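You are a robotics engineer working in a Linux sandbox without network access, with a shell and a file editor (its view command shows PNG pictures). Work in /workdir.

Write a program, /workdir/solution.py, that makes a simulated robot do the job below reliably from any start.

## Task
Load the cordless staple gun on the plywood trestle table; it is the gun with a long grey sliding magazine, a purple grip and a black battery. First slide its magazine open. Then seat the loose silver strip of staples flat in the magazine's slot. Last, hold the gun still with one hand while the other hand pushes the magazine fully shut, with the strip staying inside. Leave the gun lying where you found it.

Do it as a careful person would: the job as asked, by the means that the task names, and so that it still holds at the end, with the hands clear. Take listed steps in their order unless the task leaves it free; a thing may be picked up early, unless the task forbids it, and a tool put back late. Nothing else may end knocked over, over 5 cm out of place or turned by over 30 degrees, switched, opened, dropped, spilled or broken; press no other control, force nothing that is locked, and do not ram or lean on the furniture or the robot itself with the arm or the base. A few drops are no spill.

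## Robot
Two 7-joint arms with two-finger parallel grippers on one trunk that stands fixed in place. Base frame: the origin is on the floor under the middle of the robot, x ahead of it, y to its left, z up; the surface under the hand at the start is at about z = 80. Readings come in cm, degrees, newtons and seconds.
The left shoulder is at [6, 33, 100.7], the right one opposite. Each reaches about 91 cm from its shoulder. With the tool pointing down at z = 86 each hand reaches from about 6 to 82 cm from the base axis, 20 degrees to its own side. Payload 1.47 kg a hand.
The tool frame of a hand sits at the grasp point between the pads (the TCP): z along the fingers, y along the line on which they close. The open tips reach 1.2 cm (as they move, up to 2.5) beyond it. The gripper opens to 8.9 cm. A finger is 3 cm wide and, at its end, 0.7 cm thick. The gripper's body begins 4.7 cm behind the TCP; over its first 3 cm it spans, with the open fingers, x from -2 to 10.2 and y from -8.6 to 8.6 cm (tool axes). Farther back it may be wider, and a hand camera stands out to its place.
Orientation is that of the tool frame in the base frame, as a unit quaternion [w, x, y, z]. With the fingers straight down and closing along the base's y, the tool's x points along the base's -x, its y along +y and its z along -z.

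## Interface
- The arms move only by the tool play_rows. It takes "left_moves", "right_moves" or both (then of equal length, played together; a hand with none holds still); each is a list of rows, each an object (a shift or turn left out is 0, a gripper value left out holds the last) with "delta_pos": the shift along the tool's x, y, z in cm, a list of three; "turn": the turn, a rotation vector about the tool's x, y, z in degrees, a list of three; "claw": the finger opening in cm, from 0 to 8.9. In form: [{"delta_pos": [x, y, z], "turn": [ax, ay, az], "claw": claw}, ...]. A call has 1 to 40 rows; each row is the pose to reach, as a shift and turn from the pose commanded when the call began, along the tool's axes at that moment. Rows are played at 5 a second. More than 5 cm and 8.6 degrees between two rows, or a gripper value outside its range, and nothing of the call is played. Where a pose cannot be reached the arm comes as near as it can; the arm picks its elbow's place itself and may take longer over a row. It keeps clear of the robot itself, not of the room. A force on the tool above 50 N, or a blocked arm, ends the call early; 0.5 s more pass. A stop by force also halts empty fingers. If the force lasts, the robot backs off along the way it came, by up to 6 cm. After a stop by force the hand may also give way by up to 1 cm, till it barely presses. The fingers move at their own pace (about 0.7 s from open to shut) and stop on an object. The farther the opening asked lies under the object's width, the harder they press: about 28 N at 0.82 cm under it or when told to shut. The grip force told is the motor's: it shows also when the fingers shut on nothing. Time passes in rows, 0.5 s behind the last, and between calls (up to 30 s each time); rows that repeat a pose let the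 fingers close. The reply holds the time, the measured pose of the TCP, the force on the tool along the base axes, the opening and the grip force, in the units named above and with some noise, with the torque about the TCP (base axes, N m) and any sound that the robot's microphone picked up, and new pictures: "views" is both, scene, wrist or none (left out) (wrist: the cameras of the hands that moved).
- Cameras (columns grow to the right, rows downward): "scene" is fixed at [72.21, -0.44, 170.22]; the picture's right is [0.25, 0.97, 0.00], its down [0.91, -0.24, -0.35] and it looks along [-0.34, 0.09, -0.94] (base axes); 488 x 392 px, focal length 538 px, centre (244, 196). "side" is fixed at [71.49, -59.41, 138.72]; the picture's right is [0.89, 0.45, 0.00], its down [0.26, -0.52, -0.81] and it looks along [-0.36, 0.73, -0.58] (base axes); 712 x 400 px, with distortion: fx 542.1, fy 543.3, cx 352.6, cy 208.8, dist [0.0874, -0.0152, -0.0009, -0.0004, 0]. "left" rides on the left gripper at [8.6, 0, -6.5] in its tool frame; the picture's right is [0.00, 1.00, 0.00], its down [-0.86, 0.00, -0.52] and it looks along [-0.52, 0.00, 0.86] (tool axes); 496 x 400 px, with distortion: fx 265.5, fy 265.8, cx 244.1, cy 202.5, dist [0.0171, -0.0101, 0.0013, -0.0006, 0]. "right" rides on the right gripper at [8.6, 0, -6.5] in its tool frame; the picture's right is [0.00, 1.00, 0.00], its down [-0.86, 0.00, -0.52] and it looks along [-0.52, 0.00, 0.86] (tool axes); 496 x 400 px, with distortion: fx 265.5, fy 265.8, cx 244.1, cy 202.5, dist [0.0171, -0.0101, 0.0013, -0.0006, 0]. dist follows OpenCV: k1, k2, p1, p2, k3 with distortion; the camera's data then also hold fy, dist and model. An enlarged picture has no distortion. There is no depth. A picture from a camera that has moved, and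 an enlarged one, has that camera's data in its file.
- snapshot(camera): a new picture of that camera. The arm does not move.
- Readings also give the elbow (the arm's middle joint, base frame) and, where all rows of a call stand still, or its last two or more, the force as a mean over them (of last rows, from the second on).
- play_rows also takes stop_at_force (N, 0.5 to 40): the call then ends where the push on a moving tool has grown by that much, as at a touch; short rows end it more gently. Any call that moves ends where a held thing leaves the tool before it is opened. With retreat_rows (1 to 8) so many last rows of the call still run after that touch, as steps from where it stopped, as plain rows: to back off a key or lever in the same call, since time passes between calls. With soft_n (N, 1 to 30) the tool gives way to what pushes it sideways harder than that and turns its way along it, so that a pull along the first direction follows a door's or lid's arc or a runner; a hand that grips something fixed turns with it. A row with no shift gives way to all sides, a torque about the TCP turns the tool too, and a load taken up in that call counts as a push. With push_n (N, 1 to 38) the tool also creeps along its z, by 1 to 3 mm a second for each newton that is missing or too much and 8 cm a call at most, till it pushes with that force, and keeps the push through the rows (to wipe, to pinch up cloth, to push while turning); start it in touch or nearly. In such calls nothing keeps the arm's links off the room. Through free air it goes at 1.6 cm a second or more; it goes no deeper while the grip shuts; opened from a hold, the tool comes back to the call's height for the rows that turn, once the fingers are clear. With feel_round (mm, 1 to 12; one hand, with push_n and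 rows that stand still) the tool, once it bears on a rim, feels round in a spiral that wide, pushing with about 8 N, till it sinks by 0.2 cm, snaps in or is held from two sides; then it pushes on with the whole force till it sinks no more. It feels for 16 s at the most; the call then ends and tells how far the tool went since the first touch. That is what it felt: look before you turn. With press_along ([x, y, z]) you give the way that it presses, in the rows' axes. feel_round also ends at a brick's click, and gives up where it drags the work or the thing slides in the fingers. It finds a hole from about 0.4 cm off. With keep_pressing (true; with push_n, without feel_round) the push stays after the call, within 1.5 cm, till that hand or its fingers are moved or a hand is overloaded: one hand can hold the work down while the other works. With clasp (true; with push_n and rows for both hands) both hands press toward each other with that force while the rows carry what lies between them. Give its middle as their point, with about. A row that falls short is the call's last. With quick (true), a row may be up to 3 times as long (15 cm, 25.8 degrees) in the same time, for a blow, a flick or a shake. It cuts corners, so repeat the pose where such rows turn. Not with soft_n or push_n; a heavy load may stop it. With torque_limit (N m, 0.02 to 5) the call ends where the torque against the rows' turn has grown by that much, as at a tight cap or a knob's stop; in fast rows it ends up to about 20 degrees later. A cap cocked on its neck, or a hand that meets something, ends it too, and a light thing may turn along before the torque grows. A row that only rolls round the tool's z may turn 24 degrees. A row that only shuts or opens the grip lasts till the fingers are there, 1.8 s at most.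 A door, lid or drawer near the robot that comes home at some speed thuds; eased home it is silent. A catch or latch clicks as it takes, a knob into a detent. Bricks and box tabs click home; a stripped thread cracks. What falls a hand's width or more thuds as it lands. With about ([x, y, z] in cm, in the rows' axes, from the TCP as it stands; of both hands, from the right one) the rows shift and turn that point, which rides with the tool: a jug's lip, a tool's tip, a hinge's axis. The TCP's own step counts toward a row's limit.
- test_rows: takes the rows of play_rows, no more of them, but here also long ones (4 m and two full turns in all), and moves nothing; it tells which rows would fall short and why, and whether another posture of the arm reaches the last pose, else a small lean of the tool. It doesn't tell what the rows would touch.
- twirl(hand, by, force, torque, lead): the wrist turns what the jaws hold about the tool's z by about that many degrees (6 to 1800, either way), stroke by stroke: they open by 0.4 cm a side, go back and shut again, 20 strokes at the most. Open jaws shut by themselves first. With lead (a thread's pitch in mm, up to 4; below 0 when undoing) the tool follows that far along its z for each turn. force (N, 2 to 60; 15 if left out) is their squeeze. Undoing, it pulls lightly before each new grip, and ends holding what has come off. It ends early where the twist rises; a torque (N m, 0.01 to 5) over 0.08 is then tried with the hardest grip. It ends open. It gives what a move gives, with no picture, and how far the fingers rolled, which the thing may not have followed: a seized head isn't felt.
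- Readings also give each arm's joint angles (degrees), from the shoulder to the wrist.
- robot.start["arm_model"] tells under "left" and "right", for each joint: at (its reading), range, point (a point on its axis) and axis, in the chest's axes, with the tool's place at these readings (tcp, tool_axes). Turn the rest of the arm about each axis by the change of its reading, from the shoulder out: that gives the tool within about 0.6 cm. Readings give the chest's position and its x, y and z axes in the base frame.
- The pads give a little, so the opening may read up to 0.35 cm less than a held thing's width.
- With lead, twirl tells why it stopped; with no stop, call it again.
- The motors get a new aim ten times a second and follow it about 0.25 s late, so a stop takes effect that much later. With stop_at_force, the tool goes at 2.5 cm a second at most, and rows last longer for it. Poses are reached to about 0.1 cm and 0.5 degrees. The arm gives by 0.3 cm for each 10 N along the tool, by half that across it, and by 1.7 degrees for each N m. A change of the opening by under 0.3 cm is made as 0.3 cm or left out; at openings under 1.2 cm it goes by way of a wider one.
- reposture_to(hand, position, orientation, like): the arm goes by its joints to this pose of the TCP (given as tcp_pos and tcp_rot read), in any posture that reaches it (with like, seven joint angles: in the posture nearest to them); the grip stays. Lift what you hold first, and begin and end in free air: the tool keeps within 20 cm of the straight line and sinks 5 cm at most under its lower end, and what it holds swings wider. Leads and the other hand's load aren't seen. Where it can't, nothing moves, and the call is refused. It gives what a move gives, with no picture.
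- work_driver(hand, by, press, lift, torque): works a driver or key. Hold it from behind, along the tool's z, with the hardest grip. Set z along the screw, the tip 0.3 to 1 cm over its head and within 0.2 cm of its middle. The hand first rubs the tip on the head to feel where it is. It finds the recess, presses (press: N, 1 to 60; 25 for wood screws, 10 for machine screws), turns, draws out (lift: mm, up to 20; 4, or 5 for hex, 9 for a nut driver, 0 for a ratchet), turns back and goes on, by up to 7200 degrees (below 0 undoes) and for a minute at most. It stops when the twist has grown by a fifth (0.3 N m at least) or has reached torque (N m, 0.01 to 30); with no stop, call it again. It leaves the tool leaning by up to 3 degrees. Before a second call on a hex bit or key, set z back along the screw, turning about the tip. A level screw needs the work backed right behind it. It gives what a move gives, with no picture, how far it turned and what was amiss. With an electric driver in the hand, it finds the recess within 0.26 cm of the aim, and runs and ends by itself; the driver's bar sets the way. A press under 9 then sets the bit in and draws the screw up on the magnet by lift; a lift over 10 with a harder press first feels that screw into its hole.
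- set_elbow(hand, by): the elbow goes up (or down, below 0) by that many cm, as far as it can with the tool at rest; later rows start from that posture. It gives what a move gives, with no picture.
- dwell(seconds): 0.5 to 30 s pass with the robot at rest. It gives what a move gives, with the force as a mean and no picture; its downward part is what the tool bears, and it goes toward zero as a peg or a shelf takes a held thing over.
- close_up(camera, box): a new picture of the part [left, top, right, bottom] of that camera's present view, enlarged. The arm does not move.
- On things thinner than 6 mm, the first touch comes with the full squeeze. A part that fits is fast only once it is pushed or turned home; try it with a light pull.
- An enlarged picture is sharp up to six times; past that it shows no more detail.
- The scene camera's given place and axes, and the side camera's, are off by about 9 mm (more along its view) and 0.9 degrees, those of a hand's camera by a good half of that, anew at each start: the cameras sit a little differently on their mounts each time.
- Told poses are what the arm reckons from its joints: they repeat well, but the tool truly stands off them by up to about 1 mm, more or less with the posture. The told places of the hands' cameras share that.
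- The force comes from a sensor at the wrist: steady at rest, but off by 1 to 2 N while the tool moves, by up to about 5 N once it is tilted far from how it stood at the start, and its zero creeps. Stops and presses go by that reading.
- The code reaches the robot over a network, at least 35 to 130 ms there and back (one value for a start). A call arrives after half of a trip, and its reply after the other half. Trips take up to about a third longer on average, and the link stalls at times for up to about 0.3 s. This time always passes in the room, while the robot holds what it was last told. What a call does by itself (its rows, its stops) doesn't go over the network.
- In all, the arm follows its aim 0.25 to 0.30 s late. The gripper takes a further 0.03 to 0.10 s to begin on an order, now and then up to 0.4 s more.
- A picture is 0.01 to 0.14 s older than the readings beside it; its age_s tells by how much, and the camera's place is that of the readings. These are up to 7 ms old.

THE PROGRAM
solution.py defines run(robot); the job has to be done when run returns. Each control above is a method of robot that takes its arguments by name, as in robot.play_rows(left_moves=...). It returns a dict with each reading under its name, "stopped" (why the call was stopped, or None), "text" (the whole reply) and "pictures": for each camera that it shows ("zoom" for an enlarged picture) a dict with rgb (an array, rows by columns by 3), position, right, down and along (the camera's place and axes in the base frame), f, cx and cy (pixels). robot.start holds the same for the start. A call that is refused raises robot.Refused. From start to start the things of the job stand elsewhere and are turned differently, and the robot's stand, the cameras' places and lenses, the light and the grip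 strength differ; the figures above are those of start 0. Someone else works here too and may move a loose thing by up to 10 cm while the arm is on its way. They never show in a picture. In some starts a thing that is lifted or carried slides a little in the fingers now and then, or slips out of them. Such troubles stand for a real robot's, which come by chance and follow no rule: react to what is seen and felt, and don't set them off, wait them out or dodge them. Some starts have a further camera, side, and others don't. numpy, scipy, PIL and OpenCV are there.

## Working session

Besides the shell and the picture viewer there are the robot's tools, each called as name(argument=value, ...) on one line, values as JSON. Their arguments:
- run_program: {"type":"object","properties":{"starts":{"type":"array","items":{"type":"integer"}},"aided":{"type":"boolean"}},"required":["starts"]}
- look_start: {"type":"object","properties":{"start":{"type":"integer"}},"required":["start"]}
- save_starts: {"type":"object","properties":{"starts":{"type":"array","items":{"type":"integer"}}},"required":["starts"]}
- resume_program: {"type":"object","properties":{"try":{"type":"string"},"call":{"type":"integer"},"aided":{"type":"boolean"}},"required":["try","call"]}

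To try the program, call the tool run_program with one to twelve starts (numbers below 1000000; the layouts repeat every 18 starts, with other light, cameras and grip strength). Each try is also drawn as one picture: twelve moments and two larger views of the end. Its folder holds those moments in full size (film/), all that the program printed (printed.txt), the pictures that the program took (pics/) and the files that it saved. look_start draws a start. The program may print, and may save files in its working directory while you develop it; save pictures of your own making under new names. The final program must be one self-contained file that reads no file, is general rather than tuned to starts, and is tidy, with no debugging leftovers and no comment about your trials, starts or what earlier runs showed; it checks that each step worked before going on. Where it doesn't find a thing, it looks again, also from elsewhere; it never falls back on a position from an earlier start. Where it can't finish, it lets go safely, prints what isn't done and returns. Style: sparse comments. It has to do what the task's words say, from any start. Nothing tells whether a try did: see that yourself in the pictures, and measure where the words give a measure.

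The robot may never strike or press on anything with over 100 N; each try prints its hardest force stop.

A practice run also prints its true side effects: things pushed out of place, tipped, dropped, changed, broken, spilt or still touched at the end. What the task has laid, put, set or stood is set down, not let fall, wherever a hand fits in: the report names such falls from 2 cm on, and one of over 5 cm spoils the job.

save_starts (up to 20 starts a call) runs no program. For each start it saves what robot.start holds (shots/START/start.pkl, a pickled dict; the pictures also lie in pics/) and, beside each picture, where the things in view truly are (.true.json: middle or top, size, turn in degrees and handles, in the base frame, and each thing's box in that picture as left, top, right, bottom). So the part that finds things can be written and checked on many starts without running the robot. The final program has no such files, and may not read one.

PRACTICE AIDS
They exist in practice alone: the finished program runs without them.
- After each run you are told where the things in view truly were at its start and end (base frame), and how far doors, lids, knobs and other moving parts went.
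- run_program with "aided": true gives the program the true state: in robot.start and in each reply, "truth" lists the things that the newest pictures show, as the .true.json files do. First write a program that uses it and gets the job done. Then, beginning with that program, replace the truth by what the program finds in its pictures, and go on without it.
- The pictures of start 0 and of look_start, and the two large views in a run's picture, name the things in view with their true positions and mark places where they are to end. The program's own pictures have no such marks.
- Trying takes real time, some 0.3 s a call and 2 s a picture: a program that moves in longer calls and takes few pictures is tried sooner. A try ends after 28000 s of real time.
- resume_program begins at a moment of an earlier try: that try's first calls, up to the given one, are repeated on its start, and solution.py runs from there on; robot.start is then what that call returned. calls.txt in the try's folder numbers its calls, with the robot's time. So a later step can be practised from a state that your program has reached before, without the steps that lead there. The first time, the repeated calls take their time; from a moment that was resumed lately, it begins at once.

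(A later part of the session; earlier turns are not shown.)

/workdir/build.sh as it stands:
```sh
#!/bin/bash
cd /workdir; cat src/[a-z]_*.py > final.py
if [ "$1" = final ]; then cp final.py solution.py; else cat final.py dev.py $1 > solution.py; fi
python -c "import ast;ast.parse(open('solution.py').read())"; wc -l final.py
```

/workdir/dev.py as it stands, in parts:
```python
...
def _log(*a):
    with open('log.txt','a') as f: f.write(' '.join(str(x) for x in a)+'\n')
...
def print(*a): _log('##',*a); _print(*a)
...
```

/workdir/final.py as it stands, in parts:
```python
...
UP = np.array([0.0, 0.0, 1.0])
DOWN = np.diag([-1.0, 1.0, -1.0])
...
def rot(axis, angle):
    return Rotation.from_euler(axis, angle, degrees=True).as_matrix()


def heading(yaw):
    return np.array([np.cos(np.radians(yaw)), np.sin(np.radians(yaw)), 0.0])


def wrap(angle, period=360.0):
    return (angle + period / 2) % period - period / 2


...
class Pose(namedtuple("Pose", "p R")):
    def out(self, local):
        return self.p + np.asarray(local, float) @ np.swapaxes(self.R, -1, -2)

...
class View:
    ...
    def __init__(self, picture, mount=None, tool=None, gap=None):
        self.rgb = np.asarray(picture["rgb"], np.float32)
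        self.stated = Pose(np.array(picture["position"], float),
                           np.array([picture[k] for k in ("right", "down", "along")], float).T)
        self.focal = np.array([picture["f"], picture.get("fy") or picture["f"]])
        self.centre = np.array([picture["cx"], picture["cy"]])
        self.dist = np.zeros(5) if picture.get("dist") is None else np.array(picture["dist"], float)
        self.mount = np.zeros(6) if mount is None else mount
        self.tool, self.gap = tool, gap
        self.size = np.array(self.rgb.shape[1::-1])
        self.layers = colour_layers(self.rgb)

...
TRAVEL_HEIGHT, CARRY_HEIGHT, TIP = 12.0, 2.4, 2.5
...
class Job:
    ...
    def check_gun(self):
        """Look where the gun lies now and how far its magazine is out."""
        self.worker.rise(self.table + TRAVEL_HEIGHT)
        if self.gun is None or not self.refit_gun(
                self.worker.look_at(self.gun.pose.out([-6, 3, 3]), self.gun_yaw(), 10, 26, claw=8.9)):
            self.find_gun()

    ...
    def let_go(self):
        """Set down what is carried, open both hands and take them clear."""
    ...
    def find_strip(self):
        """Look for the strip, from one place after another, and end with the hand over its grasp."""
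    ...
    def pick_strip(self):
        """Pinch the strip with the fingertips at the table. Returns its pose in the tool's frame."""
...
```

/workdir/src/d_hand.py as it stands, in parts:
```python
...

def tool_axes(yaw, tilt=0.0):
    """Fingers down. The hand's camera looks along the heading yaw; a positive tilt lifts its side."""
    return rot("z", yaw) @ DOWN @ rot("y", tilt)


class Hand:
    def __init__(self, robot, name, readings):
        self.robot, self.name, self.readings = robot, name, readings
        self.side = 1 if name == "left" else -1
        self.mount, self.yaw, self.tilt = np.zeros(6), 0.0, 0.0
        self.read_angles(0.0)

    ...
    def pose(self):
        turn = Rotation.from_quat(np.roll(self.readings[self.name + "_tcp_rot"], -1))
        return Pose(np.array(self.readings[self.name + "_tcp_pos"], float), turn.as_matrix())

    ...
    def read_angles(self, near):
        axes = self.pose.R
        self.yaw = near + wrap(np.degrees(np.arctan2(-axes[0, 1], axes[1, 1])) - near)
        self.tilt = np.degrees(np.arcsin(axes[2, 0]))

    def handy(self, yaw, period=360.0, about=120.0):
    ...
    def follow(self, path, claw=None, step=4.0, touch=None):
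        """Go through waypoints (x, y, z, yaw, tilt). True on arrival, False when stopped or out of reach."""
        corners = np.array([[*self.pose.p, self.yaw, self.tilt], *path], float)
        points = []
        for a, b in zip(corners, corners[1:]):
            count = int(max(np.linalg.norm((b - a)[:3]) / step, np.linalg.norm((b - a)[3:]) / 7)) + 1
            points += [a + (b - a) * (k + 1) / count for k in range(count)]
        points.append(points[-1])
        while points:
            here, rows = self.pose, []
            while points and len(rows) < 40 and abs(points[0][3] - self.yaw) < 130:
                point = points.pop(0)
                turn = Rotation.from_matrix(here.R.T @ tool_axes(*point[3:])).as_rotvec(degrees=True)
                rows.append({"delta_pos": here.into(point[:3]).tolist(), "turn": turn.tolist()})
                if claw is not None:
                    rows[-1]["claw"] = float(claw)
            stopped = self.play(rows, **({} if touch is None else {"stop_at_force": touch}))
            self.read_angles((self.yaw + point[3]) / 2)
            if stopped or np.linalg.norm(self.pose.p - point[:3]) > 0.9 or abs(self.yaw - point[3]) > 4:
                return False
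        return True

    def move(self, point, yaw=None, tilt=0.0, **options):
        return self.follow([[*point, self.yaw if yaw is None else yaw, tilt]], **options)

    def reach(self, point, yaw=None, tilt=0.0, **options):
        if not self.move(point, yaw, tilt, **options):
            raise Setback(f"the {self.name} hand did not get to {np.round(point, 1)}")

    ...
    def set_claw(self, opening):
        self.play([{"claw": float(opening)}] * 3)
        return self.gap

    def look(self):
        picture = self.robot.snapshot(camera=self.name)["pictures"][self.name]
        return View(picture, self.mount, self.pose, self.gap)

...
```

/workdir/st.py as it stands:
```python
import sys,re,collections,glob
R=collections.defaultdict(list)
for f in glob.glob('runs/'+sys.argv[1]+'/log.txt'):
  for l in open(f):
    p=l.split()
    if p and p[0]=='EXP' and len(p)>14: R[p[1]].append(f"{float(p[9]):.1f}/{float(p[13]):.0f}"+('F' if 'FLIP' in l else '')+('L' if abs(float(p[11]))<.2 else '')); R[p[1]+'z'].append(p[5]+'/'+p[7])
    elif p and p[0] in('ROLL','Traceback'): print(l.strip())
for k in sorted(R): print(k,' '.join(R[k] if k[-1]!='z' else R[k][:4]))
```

run_program(starts=[2], aided=true)

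```text
start 2: the program ran to its end; ended at 1089 s after 709 calls; force stops 0; side effects: none; picture: runs/018_start2/film.png
truly, at the start (base frame, cm): staple gun magazine middle [52.9, -10.7, 83.3], slid to 0.0 (shut 0.0, open 11.0); staple strip middle [56.9, 12.7, 80.4], turned 45.0 degrees; staple gun magazine top [52.9, -12.5, 82.5], turned 90.0 degrees; staple gun middle [47.2, -14.6, 82.6], turned -180.0 degrees; staple gun trigger middle [44.0, -17.0, 82.2], slid to -0.0 (shut 0.0, open 0.7); staple gun battery release catch middle [41.1, -0.6, 85.2], turned to -0.0 degrees (shut 0.0, open 10.0); stapler safety nose middle [56.3, -23.2, 82.6], slid to -0.0 (shut 0.0, open 0.8); staple gun battery middle [41.1, -1.6, 82.6], turned -180.0 degrees; seam roller wheel middle [40.0, 28.0, 81.9], turned to 0.0 degrees (shut 0.0, open 360.0); blue underlay piece middle [67.0, -14.0, 81.9], turned 90.0 degrees; plywood subfloor panel middle [67.0, -14.0, 80.9], turned 90.0 degrees; seam roller middle [37.9, 41.3, 81.5], turned 90.0 degrees; blistered cork panel middle [55.0, 40.0, 80.7], turned 90.0 degrees
truly, at the end (base frame, cm): staple gun magazine middle [52.9, -10.7, 83.3], slid to 0.0 (shut 0.0, open 11.0); staple strip middle [50.6, 11.7, 80.5], turned 84.0 degrees; staple gun magazine top [52.9, -12.5, 82.5], turned 90.0 degrees; staple gun middle [47.2, -14.6, 82.6], turned -180.0 degrees; staple gun battery release catch middle [41.1, -0.6, 85.2], turned to -0.0 degrees (shut 0.0, open 10.0); staple gun battery middle [41.1, -1.6, 82.6], turned -180.0 degrees; seam roller wheel middle [40.0, 28.0, 81.9], turned to 0.0 degrees (shut 0.0, open 360.0); staple gun trigger middle [44.0, -17.0, 82.2], slid to -0.0 (shut 0.0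, open 0.7); blistered cork panel middle [55.0, 40.0, 80.7], turned 90.0 degrees; blue underlay piece middle [67.0, -14.0, 81.9], turned 90.0 degrees; plywood subfloor panel middle [67.0, -14.0, 80.9], turned 90.0 degrees; stapler safety nose middle [56.3, -23.2, 82.6], slid to -0.0 (shut 0.0, open 0.8); bare baseboard piece middle [72.9, 35.0, 80.6], turned 90.0 degrees; seam roller middle [37.9, 41.3, 81.5], turned 90.0 degrees; damp pine board middle [83.0, -12.0, 80.9], turned 90.0 degrees
truly, parts that move: staple gun magazine slides from 0 (shut) to 110 (open) mm: 0 at the start, 0 to 0 on the way, 0 at the end; staple gun trigger slides from 0 (shut) to 7 (open) mm: -0 at the start, -0 to -0 on the way, -0 at the end; staple gun battery release catch turns from 0 (shut) to 10 (open) degrees: -0 at the start, -0 to -0 on the way, -0 at the end; stapler safety nose slides from 0 (shut) to 8 (open) mm: -0 at the start, -0 to -0 on the way, -0 at the end; seam roller wheel turns from 0 (shut) to 360 (open) degrees: 0 at the start, 0 to 0 on the way, 0 at the end
```

```bash
cd /workdir && python st.py '018*'
```

```text
ROLL lost 3 3 0
ROLL lost 3 10 177
ROLL [0.1 0.  0. ] 90
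ROLL [0.1 0.1 0. ] 90
ROLL [ 0.  -0.1  0. ] 90
ROLL [0.1 0.1 0. ] 90
ROLL [0.1 0.  0. ] 90
ROLL [0.2 0.  0. ] 90
ROLL [0. 0. 0.] 90
ROLL [0.  0.1 0. ] 90
ROLL [0.2 0.  0. ] 90
ROLL [-0.1  0.   0. ] 90
ROLL [0. 0. 0.] 90
ROLL [0.2 0.  0. ] 90
ROLL [0.1 0.  0. ] 90
ROLL [0.1 0.  0. ] 90
ROLL [0.1 0.  0. ] 90
ROLL [0.2 0.1 0. ] 90
ROLL [0.1 0.  0. ] 90
ROLL [0.1 0.  0. ] 90
ROLL [0.2 0.  0. ] 90
ROLL [0.1 0.1 0. ] 90
ROLL [0.1 0.  0. ] 90
ROLL [0.2 0.  0. ] 90
ROLL [-0.8  0.1 -0.1] 0
ROLL [0.1 0.  0. ] 90
ROLL [0.2 0.1 0. ] 90
ROLL [-0.9  0.  -0.1] 180
ROLL [ 0.2 -0.1  0. ] 90
ROLL [0.1 0.  0. ] 90
ROLL [0.1 0.  0. ] 90
ROLL [0.2 0.  0. ] 90
ROLL [0.1 0.  0. ] 90
ROLL [0. 0. 0.] 90
ROLL [0. 0. 0.] 90
ROLL [0.2 0.  0. ] 90
ROLL [-0.8  0.  -0.1] 0
ROLL lost 0 56 0
ROLL [0. 0. 0.] 90
ROLL [0. 0. 0.] 90
ROLL [0. 0. 0.] 90
ROLL [0. 0. 0.] 90
ROLL [0. 0. 0.] 90
ROLL [0.2 0.  0. ] 90
ROLL [0.1 0.  0. ] 90
ROLL [-0.7  0.  -0.1] 180
ROLL [-0.7  0.1 -0.1] 180
ROLL lost 3 94 180
ROLL [-0.8 -0.1 -0.1] 180
ROLL lost 3 101 180
0 0.3/6 0.2/-3 0.3/-3 0.1/-6F -0.2/4 0.1/-3 -0.3/0F 0.0/0 -0.1/-1 0.0/0L -0.1/-1 0.1/-2 1.3/4F -0.2/5 0.0/0
0z 82.0/0 81.9/0 82.0/180 82.0/90
1 0.0/0 0.1/-3 0.0/0L 0.1/-5 0.0/0L -0.2/-4 0.0/0F -0.2/-5 0.0/0 0.0/0L 0.0/0L 0.0/0L -0.1/-4 0.0/1 -0.1/9 0.0/0
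1z 81.7/0 81.6/0 81.6/180 81.8/1
2 0.0/2 0.0/0L 0.1/17F 0.2/2 -1.3/-3 0.1/0 0.1/0 0.3/-3 0.0/0L 0.1/-1 -0.8/-11F 0.0/0L 0.1/0 0.2/-4F 0.0/0L 0.0/0L
2z 83.0/21 83.0/21 83.0/159 82.9/21
3 0.0/0F -0.8/2F 0.1/0 0.0/0 0.0/0 0.0/0 0.1/0 0.1/0 0.0/0 0.0/0 0.2/8 0.0/0
3z 83.2/90 83.2/17 83.0/15 83.2/17
4 -0.1/-1 0.0/0 0.0/0F -0.1/0 0.1/0 0.0/0 0.0/0 0.0/0 0.0/0L 0.0/0L -0.1/-1 0.0/0L 0.0/0 0.0/0L 0.5/-13 0.0/0L
4z 82.8/33 82.8/147 82.9/90 82.8/147
5 0.0/0 0.0/0 0.0/0F 0.0/0L 0.0/0 0.0/0 -0.1/0 0.0/0 -0.1/1 0.0/0 0.0/0L 0.0/0L 0.0/0 0.0/0 0.0/0 0.0/0L
5z 81.6/16 81.6/165 81.7/90 81.6/165
6 0.1/-6 0.0/0L -0.4/6F 0.2/1 0.0/5 1.3/-2F 0.0/-3 -0.7/-6 0.0/0 0.0/11 0.0/0 0.0/10 0.1/7 1.2/4F 0.0/0 0.8/-6F
6z 81.9/0 81.9/180 82.1/90 82.0/180
```

```bash
cd /workdir && grep -E '^EXP 5|^EXP 4' runs/018_start2/log.txt | sort -s -k2,2; grep -E 'EXP|ROLL' runs/018_start2/log.txt | sed -n 8,22p; tail -3 runs/018_start2/log.txt | cut -c1-200
```

```text
EXP 4 gap 1.07 z0 82.8 tilt0 33 d -0.1 -0.5 -2.4 dyaw -1.0 tilt 0 
EXP 4 gap 1.07 z0 82.8 tilt0 147 d 0.0 -0.5 -2.4 dyaw 0.0 tilt 180 
EXP 4 gap 0.8 z0 82.9 tilt0 90 d 0.0 -0.4 -2.4 dyaw 0.0 tilt 90 FLIP
EXP 4 gap 1.12 z0 82.8 tilt0 147 d -0.1 -0.5 -2.4 dyaw 0.0 tilt 180 
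EXP 4 gap 1.07 z0 82.8 tilt0 33 d 0.1 -0.4 -2.4 dyaw 0.0 tilt 0 
EXP 4 gap 1.12 z0 82.8 tilt0 33 d 0.0 -0.5 -2.4 dyaw 0.0 tilt 0 
EXP 4 gap 1.07 z0 82.8 tilt0 33 d 0.0 -0.4 -2.4 dyaw 0.0 tilt 0 
EXP 4 gap 1.07 z0 82.8 tilt0 33 d 0.0 -0.5 -2.4 dyaw 0.0 tilt 0 
EXP 4 gap 1.07 z0 82.8 tilt0 147 d 0.0 0.0 0.0 dyaw 0.0 tilt 147 
EXP 4 gap 1.07 z0 82.8 tilt0 148 d 0.0 0.0 0.0 dyaw 0.0 tilt 148 
EXP 4 gap 1.07 z0 82.7 tilt0 148 d -0.1 -0.5 -2.3 dyaw -1.0 tilt 180 
EXP 4 gap 1.07 z0 82.8 tilt0 147 d 0.0 0.0 0.0 dyaw 0.0 tilt 147 
EXP 4 gap 1.07 z0 82.8 tilt0 147 d 0.0 -0.5 -2.4 dyaw 0.0 tilt 180 
EXP 4 gap 1.12 z0 82.8 tilt0 147 d 0.0 0.0 0.0 dyaw 0.0 tilt 147 
EXP 4 gap 1.12 z0 83.4 tilt0 147 d 0.5 -0.8 -3.0 dyaw -13.0 tilt 0 
EXP 4 gap 1.07 z0 82.8 tilt0 147 d 0.0 0.0 0.0 dyaw 0.0 tilt 147 
EXP 5 gap 1.12 z0 81.6 tilt0 16 d 0.0 0.1 -1.2 dyaw 0.0 tilt 0 
EXP 5 gap 1.12 z0 81.6 tilt0 165 d 0.0 0.2 -1.2 dyaw 0.0 tilt 180 
EXP 5 gap 0.8 z0 81.7 tilt0 90 d 0.0 0.1 -1.2 dyaw 0.0 tilt 90 FLIP
EXP 5 gap 1.07 z0 81.6 tilt0 165 d 0.0 0.0 0.0 dyaw 0.0 tilt 165 
EXP 5 gap 1.07 z0 81.6 tilt0 15 d 0.0 0.2 -1.2 dyaw 0.0 tilt 0 
EXP 5 gap 1.12 z0 81.6 tilt0 16 d 0.0 0.1 -1.2 dyaw 0.0 tilt 0 
EXP 5 gap 1.12 z0 81.6 tilt0 15 d -0.1 0.2 -1.2 dyaw 0.0 tilt 0 
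EXP 5 gap 1.12 z0 81.6 tilt0 16 d 0.0 0.1 -1.2 dyaw 0.0 tilt 0 
EXP 5 gap 1.12 z0 81.6 tilt0 165 d -0.1 0.1 -1.2 dyaw 1.0 tilt 180 
EXP 5 gap 1.07 z0 81.6 tilt0 165 d 0.0 0.1 -1.2 dyaw 0.0 tilt 180 
EXP 5 gap 1.12 z0 81.6 tilt0 164 d 0.0 0.0 0.0 dyaw 0.0 tilt 164 
EXP 5 gap 1.07 z0 81.5 tilt0 165 d 0.0 0.0 0.0 dyaw 0.0 tilt 165 
EXP 5 gap 1.07 z0 81.6 tilt0 164 d 0.0 0.2 -1.2 dyaw 0.0 tilt 180 
EXP 5 gap 1.07 z0 81.5 tilt0 165 d 0.0 0.1 -1.1 dyaw 0.0 tilt 180 
EXP 5 gap 1.12 z0 81.6 tilt0 16 d 0.0 0.2 -1.2 dyaw 0.0 tilt 0 
EXP 5 gap 1.12 z0 81.5 tilt0 165 d 0.0 0.0 0.0 dyaw 0.0 tilt 165 
EXP 0 gap 1.07 z0 81.9 tilt0 0 d 0.2 0.0 -1.5 dyaw -3.0 tilt 0 
EXP 1 gap 1.07 z0 81.6 tilt0 0 d 0.1 0.0 -1.2 dyaw -3.0 tilt 0 
EXP 2 gap 1.12 z0 83.0 tilt0 21 d 0.0 0.0 0.0 dyaw 0.0 tilt 21 
ROLL lost 3 10 177
EXP 4 gap 1.07 z0 82.8 tilt0 147 d 0.0 -0.5 -2.4 dyaw 0.0 tilt 180 
EXP 5 gap 1.12 z0 81.6 tilt0 165 d 0.0 0.2 -1.2 dyaw 0.0 tilt 180 
EXP 6 gap 1.07 z0 81.9 tilt0 180 d 0.0 0.0 0.0 dyaw 0.0 tilt 180 
EXP 0 gap 1.12 z0 82.0 tilt0 180 d 0.3 -0.1 -1.6 dyaw -3.0 tilt 180 
EXP 1 gap 1.07 z0 81.6 tilt0 180 d 0.0 0.0 0.0 dyaw 0.0 tilt 180 
EXP 2 gap 1.12 z0 83.0 tilt0 159 d 0.1 0.0 -2.5 dyaw 17.0 tilt 90 FLIP
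ROLL [0.1 0.  0. ] 90
ROLL [0.1 0.1 0. ] 90
ROLL [ 0.  -0.1  0. ] 90
ROLL [0.1 0.1 0. ] 90
EXP 3 gap 0.8 z0 83.2 tilt0 90 d 0.0 -0.2 -2.7 dyaw 0.0 tilt 90 FLIP
EXP 5 gap 1.12 z0 81.5 tilt0 165 d 0.0 0.0 0.0 dyaw 0.0 tilt 165 
EXP 6 gap 1.07 z0 81.9 tilt0 179 d 0.8 -0.1 -1.4 dyaw -6.0 tilt 90 FLIP
end 1089.0 T strip ([50.6, 11.7, 80.5], 84.0, 90) slot [52.9, -12.5, 82.5] 0.0
```

```bash
cd /workdir && python - <<'EOF'
s=open('src/d_hand.py').read()
s=s.replace('''def tool_axes(yaw, tilt=0.0):
    """Fingers down. The hand's camera looks along the heading yaw; a positive tilt lifts its side."""
    return rot("z", yaw) @ DOWN @ rot("y", tilt)
''','''def tool_axes(yaw, tilt=0.0, roll=0.0):
    """Fingers down. The hand's camera looks along the heading yaw; a positive tilt lifts its side."""
    return rot("ZYX", [yaw, tilt, roll]) @ DOWN
''')
s=s.replace('''        self.mount, self.yaw, self.tilt = np.zeros(6), 0.0, 0.0
''','''        self.mount = np.zeros(6)
''')
s=s.replace('''        axes = self.pose.R
        self.yaw = near + wrap(np.degrees(np.arctan2(-axes[0, 1], axes[1, 1])) - near)
        self.tilt = np.degrees(np.arcsin(axes[2, 0]))
''','''        yaw, self.tilt, self.roll = Rotation.from_matrix(self.pose.R @ DOWN).as_euler("ZYX", degrees=True)
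        self.yaw = near + wrap(yaw - near)
''')
s=s.replace('''(x, y, z, yaw, tilt). True on arrival, False when stopped or out of reach."""
        corners = np.array([[*self.pose.p, self.yaw, self.tilt], *path], float)
''','''(x, y, z, yaw, tilt, roll). True on arrival, False when stopped or out of reach."""
        corners = np.array([[*self.pose.p, self.yaw, self.tilt, self.roll], *[[*w,0][:6] for w in path]], float)
''')
open('src/d_hand.py','w').write(s)
EOF
cat > x2.py <<'EOF'

def _experiment(robot):
    job=Job(robot); job.check_gun(); h=job.worker
    def truth():
        h.look(); s=_T['staple strip']; return np.array(s['centre']),90+wrap(s['yaw']-90,180),s['tilt']
    home=job.gun.pose.out([-3,24,0])
    try: job.pick_strip()
    except Setback: job.find_strip()
    h.set_claw(3); h.move(np.r_[h.pose.p[:2],job.table+5],claw=3)
    def at(p,yaw,t,z,r=0): 
        A=tool_axes(yaw,t,r); return [*(np.r_[p[:2],job.table+z+1.5*abs(np.sin(np.radians(t)))]-A[:,2]*TIP),yaw,t,r]
    c,yaw,tilt=truth()
    onside=lambda: abs(abs(tilt)-90)<10
    def toolroll(ang,z):
        h.follow([at(c,yaw,0,2),at(c,yaw,0,.05)],claw=3,step=1); h.set_claw(0)
        h.follow([at(home,90,0,2),at(home,90,0,2,ang),at(home,90,0,z,ang)],claw=0,step=2)
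        h.set_claw(1.6); h.follow([[*h.pose.out([0,0,-2]),90,0,ang],at(home,90,0,4)],claw=1.6)
    for k in range(24):
        for _ in range(4):
            if onside(): break
            toolroll(58,1.5); c,yaw,tilt=truth(); _log('ROLL toside',tilt,np.round(c-home,1))
        v=k%6
        if v<2:
            toolroll((45,52)[v],(1.2,1.35)[v])
        else:
            o,z,cl=((.0,.9,0),(.35,.9,0),(.55,.8,0),(-1.5+.0,.9,3))[v-2]
            s=heading(yaw+90)
            h.follow([at(c+s*o,yaw,0,2.5),at(c+s*o,yaw,0,1.5)],claw=cl,step=1)
            h.follow([at(c+s*o,yaw,0,z),at(c+s*(o+1.5),yaw,0,z)],claw=cl,step=.25); h.move(h.pose.p+UP*2.5,claw=3)
        c1,yaw,tilt=truth(); _log('ROLL',v,np.round(c1-c,1),tilt); c=c1
    job.let_go()
EOF
./build.sh x2.py
```

```text
896 final.py
```

run_program(starts=[2], aided=true)

```text
start 2: the program ran to its end; ended at 551 s after 346 calls; force stops 0; side effects: none; picture: runs/019_start2/film.png
truly, at the start (base frame, cm): staple gun magazine middle [52.9, -10.7, 83.3], slid to 0.0 (shut 0.0, open 11.0); staple strip middle [56.9, 12.7, 80.4], turned 45.0 degrees; staple gun magazine top [52.9, -12.5, 82.5], turned 90.0 degrees; staple gun middle [47.2, -14.6, 82.6], turned -180.0 degrees; staple gun trigger middle [44.0, -17.0, 82.2], slid to -0.0 (shut 0.0, open 0.7); staple gun battery release catch middle [41.1, -0.6, 85.2], turned to -0.0 degrees (shut 0.0, open 10.0); stapler safety nose middle [56.3, -23.2, 82.6], slid to -0.0 (shut 0.0, open 0.8); staple gun battery middle [41.1, -1.6, 82.6], turned -180.0 degrees; seam roller wheel middle [40.0, 28.0, 81.9], turned to 0.0 degrees (shut 0.0, open 360.0); blue underlay piece middle [67.0, -14.0, 81.9], turned 90.0 degrees; plywood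 subfloor panel middle [67.0, -14.0, 80.9], turned 90.0 degrees; seam roller middle [37.9, 41.3, 81.5], turned 90.0 degrees; blistered cork panel middle [55.0, 40.0, 80.7], turned 90.0 degrees
truly, at the end (base frame, cm): staple gun magazine middle [52.9, -10.7, 83.3], slid to 0.0 (shut 0.0, open 11.0); staple strip middle [49.7, 11.8, 80.4], turned 81.0 degrees; staple gun magazine top [52.9, -12.5, 82.5], turned 90.0 degrees; staple gun middle [47.2, -14.6, 82.6], turned -180.0 degrees; staple gun battery release catch middle [41.1, -0.6, 85.2], turned to -0.0 degrees (shut 0.0, open 10.0); staple gun battery middle [41.1, -1.6, 82.6], turned -180.0 degrees; seam roller wheel middle [40.0, 28.0, 81.9], turned to 0.0 degrees (shut 0.0, open 360.0); staple gun trigger middle [44.0, -17.0, 82.2], slid to -0.0 (shut 0.0, open 0.7); blistered cork panel middle [55.0, 40.0, 80.7], turned 90.0 degrees; blue underlay piece middle [67.0, -14.0, 81.9], turned 90.0 degrees; plywood subfloor panel middle [67.0, -14.0, 80.9], turned 90.0 degrees; stapler safety nose middle [56.3, -23.2, 82.6], slid to -0.0 (shut 0.0, open 0.8); bare baseboard piece middle [72.9, 35.0, 80.6], turned 90.0 degrees; seam roller middle [37.9, 41.3, 81.5], turned 90.0 degrees; damp pine board middle [83.0, -12.0, 80.9], turned 90.0 degrees
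truly, parts that move: staple gun magazine slides from 0 (shut) to 110 (open) mm: 0 at the start, 0 to 0 on the way, 0 at the end; staple gun trigger slides from 0 (shut) to 7 (open) mm: -0 at the start, -0 to -0 on the way, -0 at the end; staple gun battery release catch turns from 0 (shut) to 10 (open) degrees: -0 at the start, -0 to -0 on the way, -0 at the end; stapler safety nose slides from 0 (shut) to 8 (open) mm: -0 at the start, -0 to -0 on the way, -0 at the end; seam roller wheel turns from 0 (shut) to 360 (open) degrees: 0 at the start, 0 to 0 on the way, 0 at the end
```

```bash
cd /workdir && python st.py '019*' | sort -s -k2,2 | tr '\n' ';'; grep -E "left \{" runs/019_start2/log.txt | cut -c1-200 | head
```

```text
ROLL 0 [0.3 0.1 0. ] 90;ROLL 0 [-0.9 -0.2 -1.7] 180;ROLL 0 [0.8 0.1 0. ] 0;ROLL 0 [-0.3 -0.2  0. ] 90;ROLL 1 [-0.8  0.  -0.1] 0;ROLL 1 [ 0.4 -0.2  0.1] 90;ROLL 1 [-0.7  0.  -0.1] 0;ROLL 1 [0.7 0.1 0. ] 90;ROLL 2 [-1.5  0.2  0. ] 90;ROLL 2 [-1.5  0.1  0. ] 90;ROLL 2 [0. 0. 0.] 0;ROLL 2 [-1.6  0.1  0. ] 90;ROLL 3 [-1.4  0.1  0. ] 90;ROLL 3 [0.1 0.  0. ] 90;ROLL 3 [-1.5 -0.1  0. ] 90;ROLL 3 [-1.5  0.1  0. ] 90;ROLL 4 [-0.5  0.1 -0.1] 180;ROLL 4 [-0.5  0.  -0.1] 0;ROLL 4 [-0.3  0.  -0.1] 0;ROLL 4 [-0.8  0.1 -0.1] 0;ROLL 5 [-0.7 -0.1 -0.1] 180;ROLL 5 [-0.8  0.  -0.1] 0;ROLL 5 [-0.7  0.  -0.1] 0;ROLL 5 [0. 0. 0.] 0;ROLL toside 0 [ 0.  -0.2  0.6];ROLL toside 90 [-1.  -0.1  0.7];ROLL toside 90 [-0.8  0.2  0.7];ROLL toside 180 [-0.6  0.   0.6];ROLL toside 180 [-0.7  0.2  0.6];ROLL toside 90 [-0.3  0.   0.7];ROLL toside 124 [0.2 0.1 2.4];ROLL toside 124 [0.1 0.  2.3];ROLL toside 180 [ 0.  -0.1  0.6];ROLL toside 125 [ 0.1 -0.1  2.3];ROLL toside 180 [-0.2  0.   0.6];ROLL toside 180 [-0.2  0.   0.6];ROLL toside 180 [-0.4 -0.1  0.6];ROLL toside 0 [-1.   0.1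  0.6];ROLL toside 90 [-0.5  0.2  0.7];ROLL toside 71 [ 0.2 -0.1  0.9];ROLL toside 0 [-1.7  0.1  0.6];ROLL toside 0 [0.  0.2 0.6];ROLL toside 0 [-1.1  0.   0.6];ROLL toside 90 [-0.4  0.1  0.7];ROLL toside 0 [-0.6  0.1  0.6];ROLL toside 0 [-0.1  0.1  0.6];ROLL toside 0 [-0.9  0.2  0.6];ROLL toside 0 [-0.3  0.   0.6];ROLL toside 0 [-0.6  0.1  0.6];ROLL toside 90 [-0.1  0.2  0.7];ROLL toside 90 [-0.1  0.   0.7];ROLL toside 0 [-0.2  0.   0.6];ROLL toside 0 [-0.2  0.   0.6];ROLL toside 90 [-0.3  0.2  0.7];ROLL toside 0 [-0.5  0.1  0.6];ROLL toside 0 [-2.7  0.2  0.6];ROLL toside 0 [-0.2  0.2  0.6];ROLL toside 0 [-0.1  0.1  0.6];t10.4 left {} [49.98, -11.99, 103.27] F [-0.3, -0.2, 0.0] gap 8.88 None ['left hand out of reach, approached as far as the arm can: row 4 (row 4: the arm is stretched; short by 2.3 cm and 3.0 degrees)
t37.7 left {'stop_at_force': 3} [58.56, 14.75, 82.44] F [-0.1, 0.0, 0.6] gap 3.0 stopped in row 8 (left hand): the force on the tool changed by as much [] 
t50.2 left {} [51.8, 11.67, 83.4] F [0.5, -0.4, -1.0] gap 1.07 None ['left hand out of reach, approached as far as the arm can: row 17 (row 17: the arm is stretched; short by 0.6 cm and 3.0 degrees)']
t52.2 left {} [51.81, 11.65, 83.41] F [0.4, -0.2, -1.1] gap 1.6 None ['left hand out of reach, approached as far as the arm can: row 1 (row 1: the arm is stretched; short by 2.0 cm and 3.0 degrees)'] 
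t59.4 left {} [51.84, 11.63, 83.33] F [0.3, -0.3, -1.4] gap 1.07 None ['left hand out of reach, approached as far as the arm can: row 11 (row 11: the arm is stretched; short by 0.6 cm and 3.0 degrees)
t61.6 left {} [51.84, 11.63, 83.34] F [0.3, -0.3, -1.3] gap 1.6 None ['left hand out of reach, approached as far as the arm can: row 1 (row 1: the arm is stretched; short by 2.0 cm and 3.0 degrees)'] 
t90.4 left {} [51.75, 11.75, 83.19] F [0.1, -0.4, -1.5] gap 1.07 None ['left hand out of reach, approached as far as the arm can: row 12 (row 12: the arm is stretched; short by 0.5 cm and 2.0 degrees)
t92.6 left {} [51.73, 11.74, 83.18] F [0.2, -0.2, -1.2] gap 1.6 None ['left hand out of reach, approached as far as the arm can: row 1 (row 1: the arm is stretched; short by 2.0 cm and 2.0 degrees)'] 
t116.6 left {} [51.79, 11.78, 83.3] F [0.1, 0.0, -1.6] gap 1.07 None ['left hand out of reach, approached as far as the arm can: row 13 (row 13: the arm is stretched; short by 0.5 cm and 2.0 degrees)'
t118.8 left {} [51.77, 11.77, 83.38] F [-0.2, -0.4, -1.3] gap 1.6 None ['left hand out of reach, approached as far as the arm can: row 1 (row 1: the arm is stretched; short by 2.0 cm and 2.0 degrees)'
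```

```bash
cd /workdir && python - <<'EOF'
import json,glob
for k in range(18):
    fs=glob.glob(f'shots/{k}/**/*.true.json',recursive=True)
    T={}
    for f in fs:
        d=json.load(open(f))
        for t in (d if isinstance(d,list) else d.get('things',d.get('truth'))): T[t['name']+('#top' if 'top' in t else '')]=t
    g=T['staple gun magazine#top']['top']; s=T.get('staple strip')
    print(k,g[:2],s and [round(s['centre'][0]-g[0],1),round(s['centre'][1]-g[1],1),s['yaw']],end=' | ')
EOF
```

```text
0 [52.9, -7.5] [9.8, 27.8, 5.0] | 1 [47.9, -17.5] [6.3, 28.0, -69.0] | 2 [52.9, -12.5] [4.0, 25.2, 45.0] | 3 [52.9, -7.5] [-19.2, 15.6, 105.0] | 4 [47.9, -7.5] [4.6, 26.3, -78.0] | 5 [57.9, -12.5] [-6.1, 24.7, 79.0] | 6 [47.9, -17.5] [-18.1, 33.1, -77.0] | 7 [52.9, -17.5] [-15.8, 33.2, 165.0] | 8 [47.9, -17.5] [-6.2, 26.5, 46.0] | 9 [57.9, -7.5] [3.4, 22.6, 125.0] | 10 [52.9, -17.5] [4.5, 31.3, -32.0] | 11 [57.9, -7.5] [6.5, 31.1, -95.0] | 12 [47.9, -12.5] [-4.5, 22.1, 164.0] | 13 [57.9, -7.5] [3.4, 20.3, -178.0] | 14 [52.9, -7.5] [1.2, 33.5, -15.0] | 15 [57.9, -12.5] [-14.7, 18.3, -36.0] | 16 [52.9, -12.5] [-5.0, 26.6, -166.0] | 17 [52.9, -7.5] [-0.7, 30.6, 31.0] | 
```

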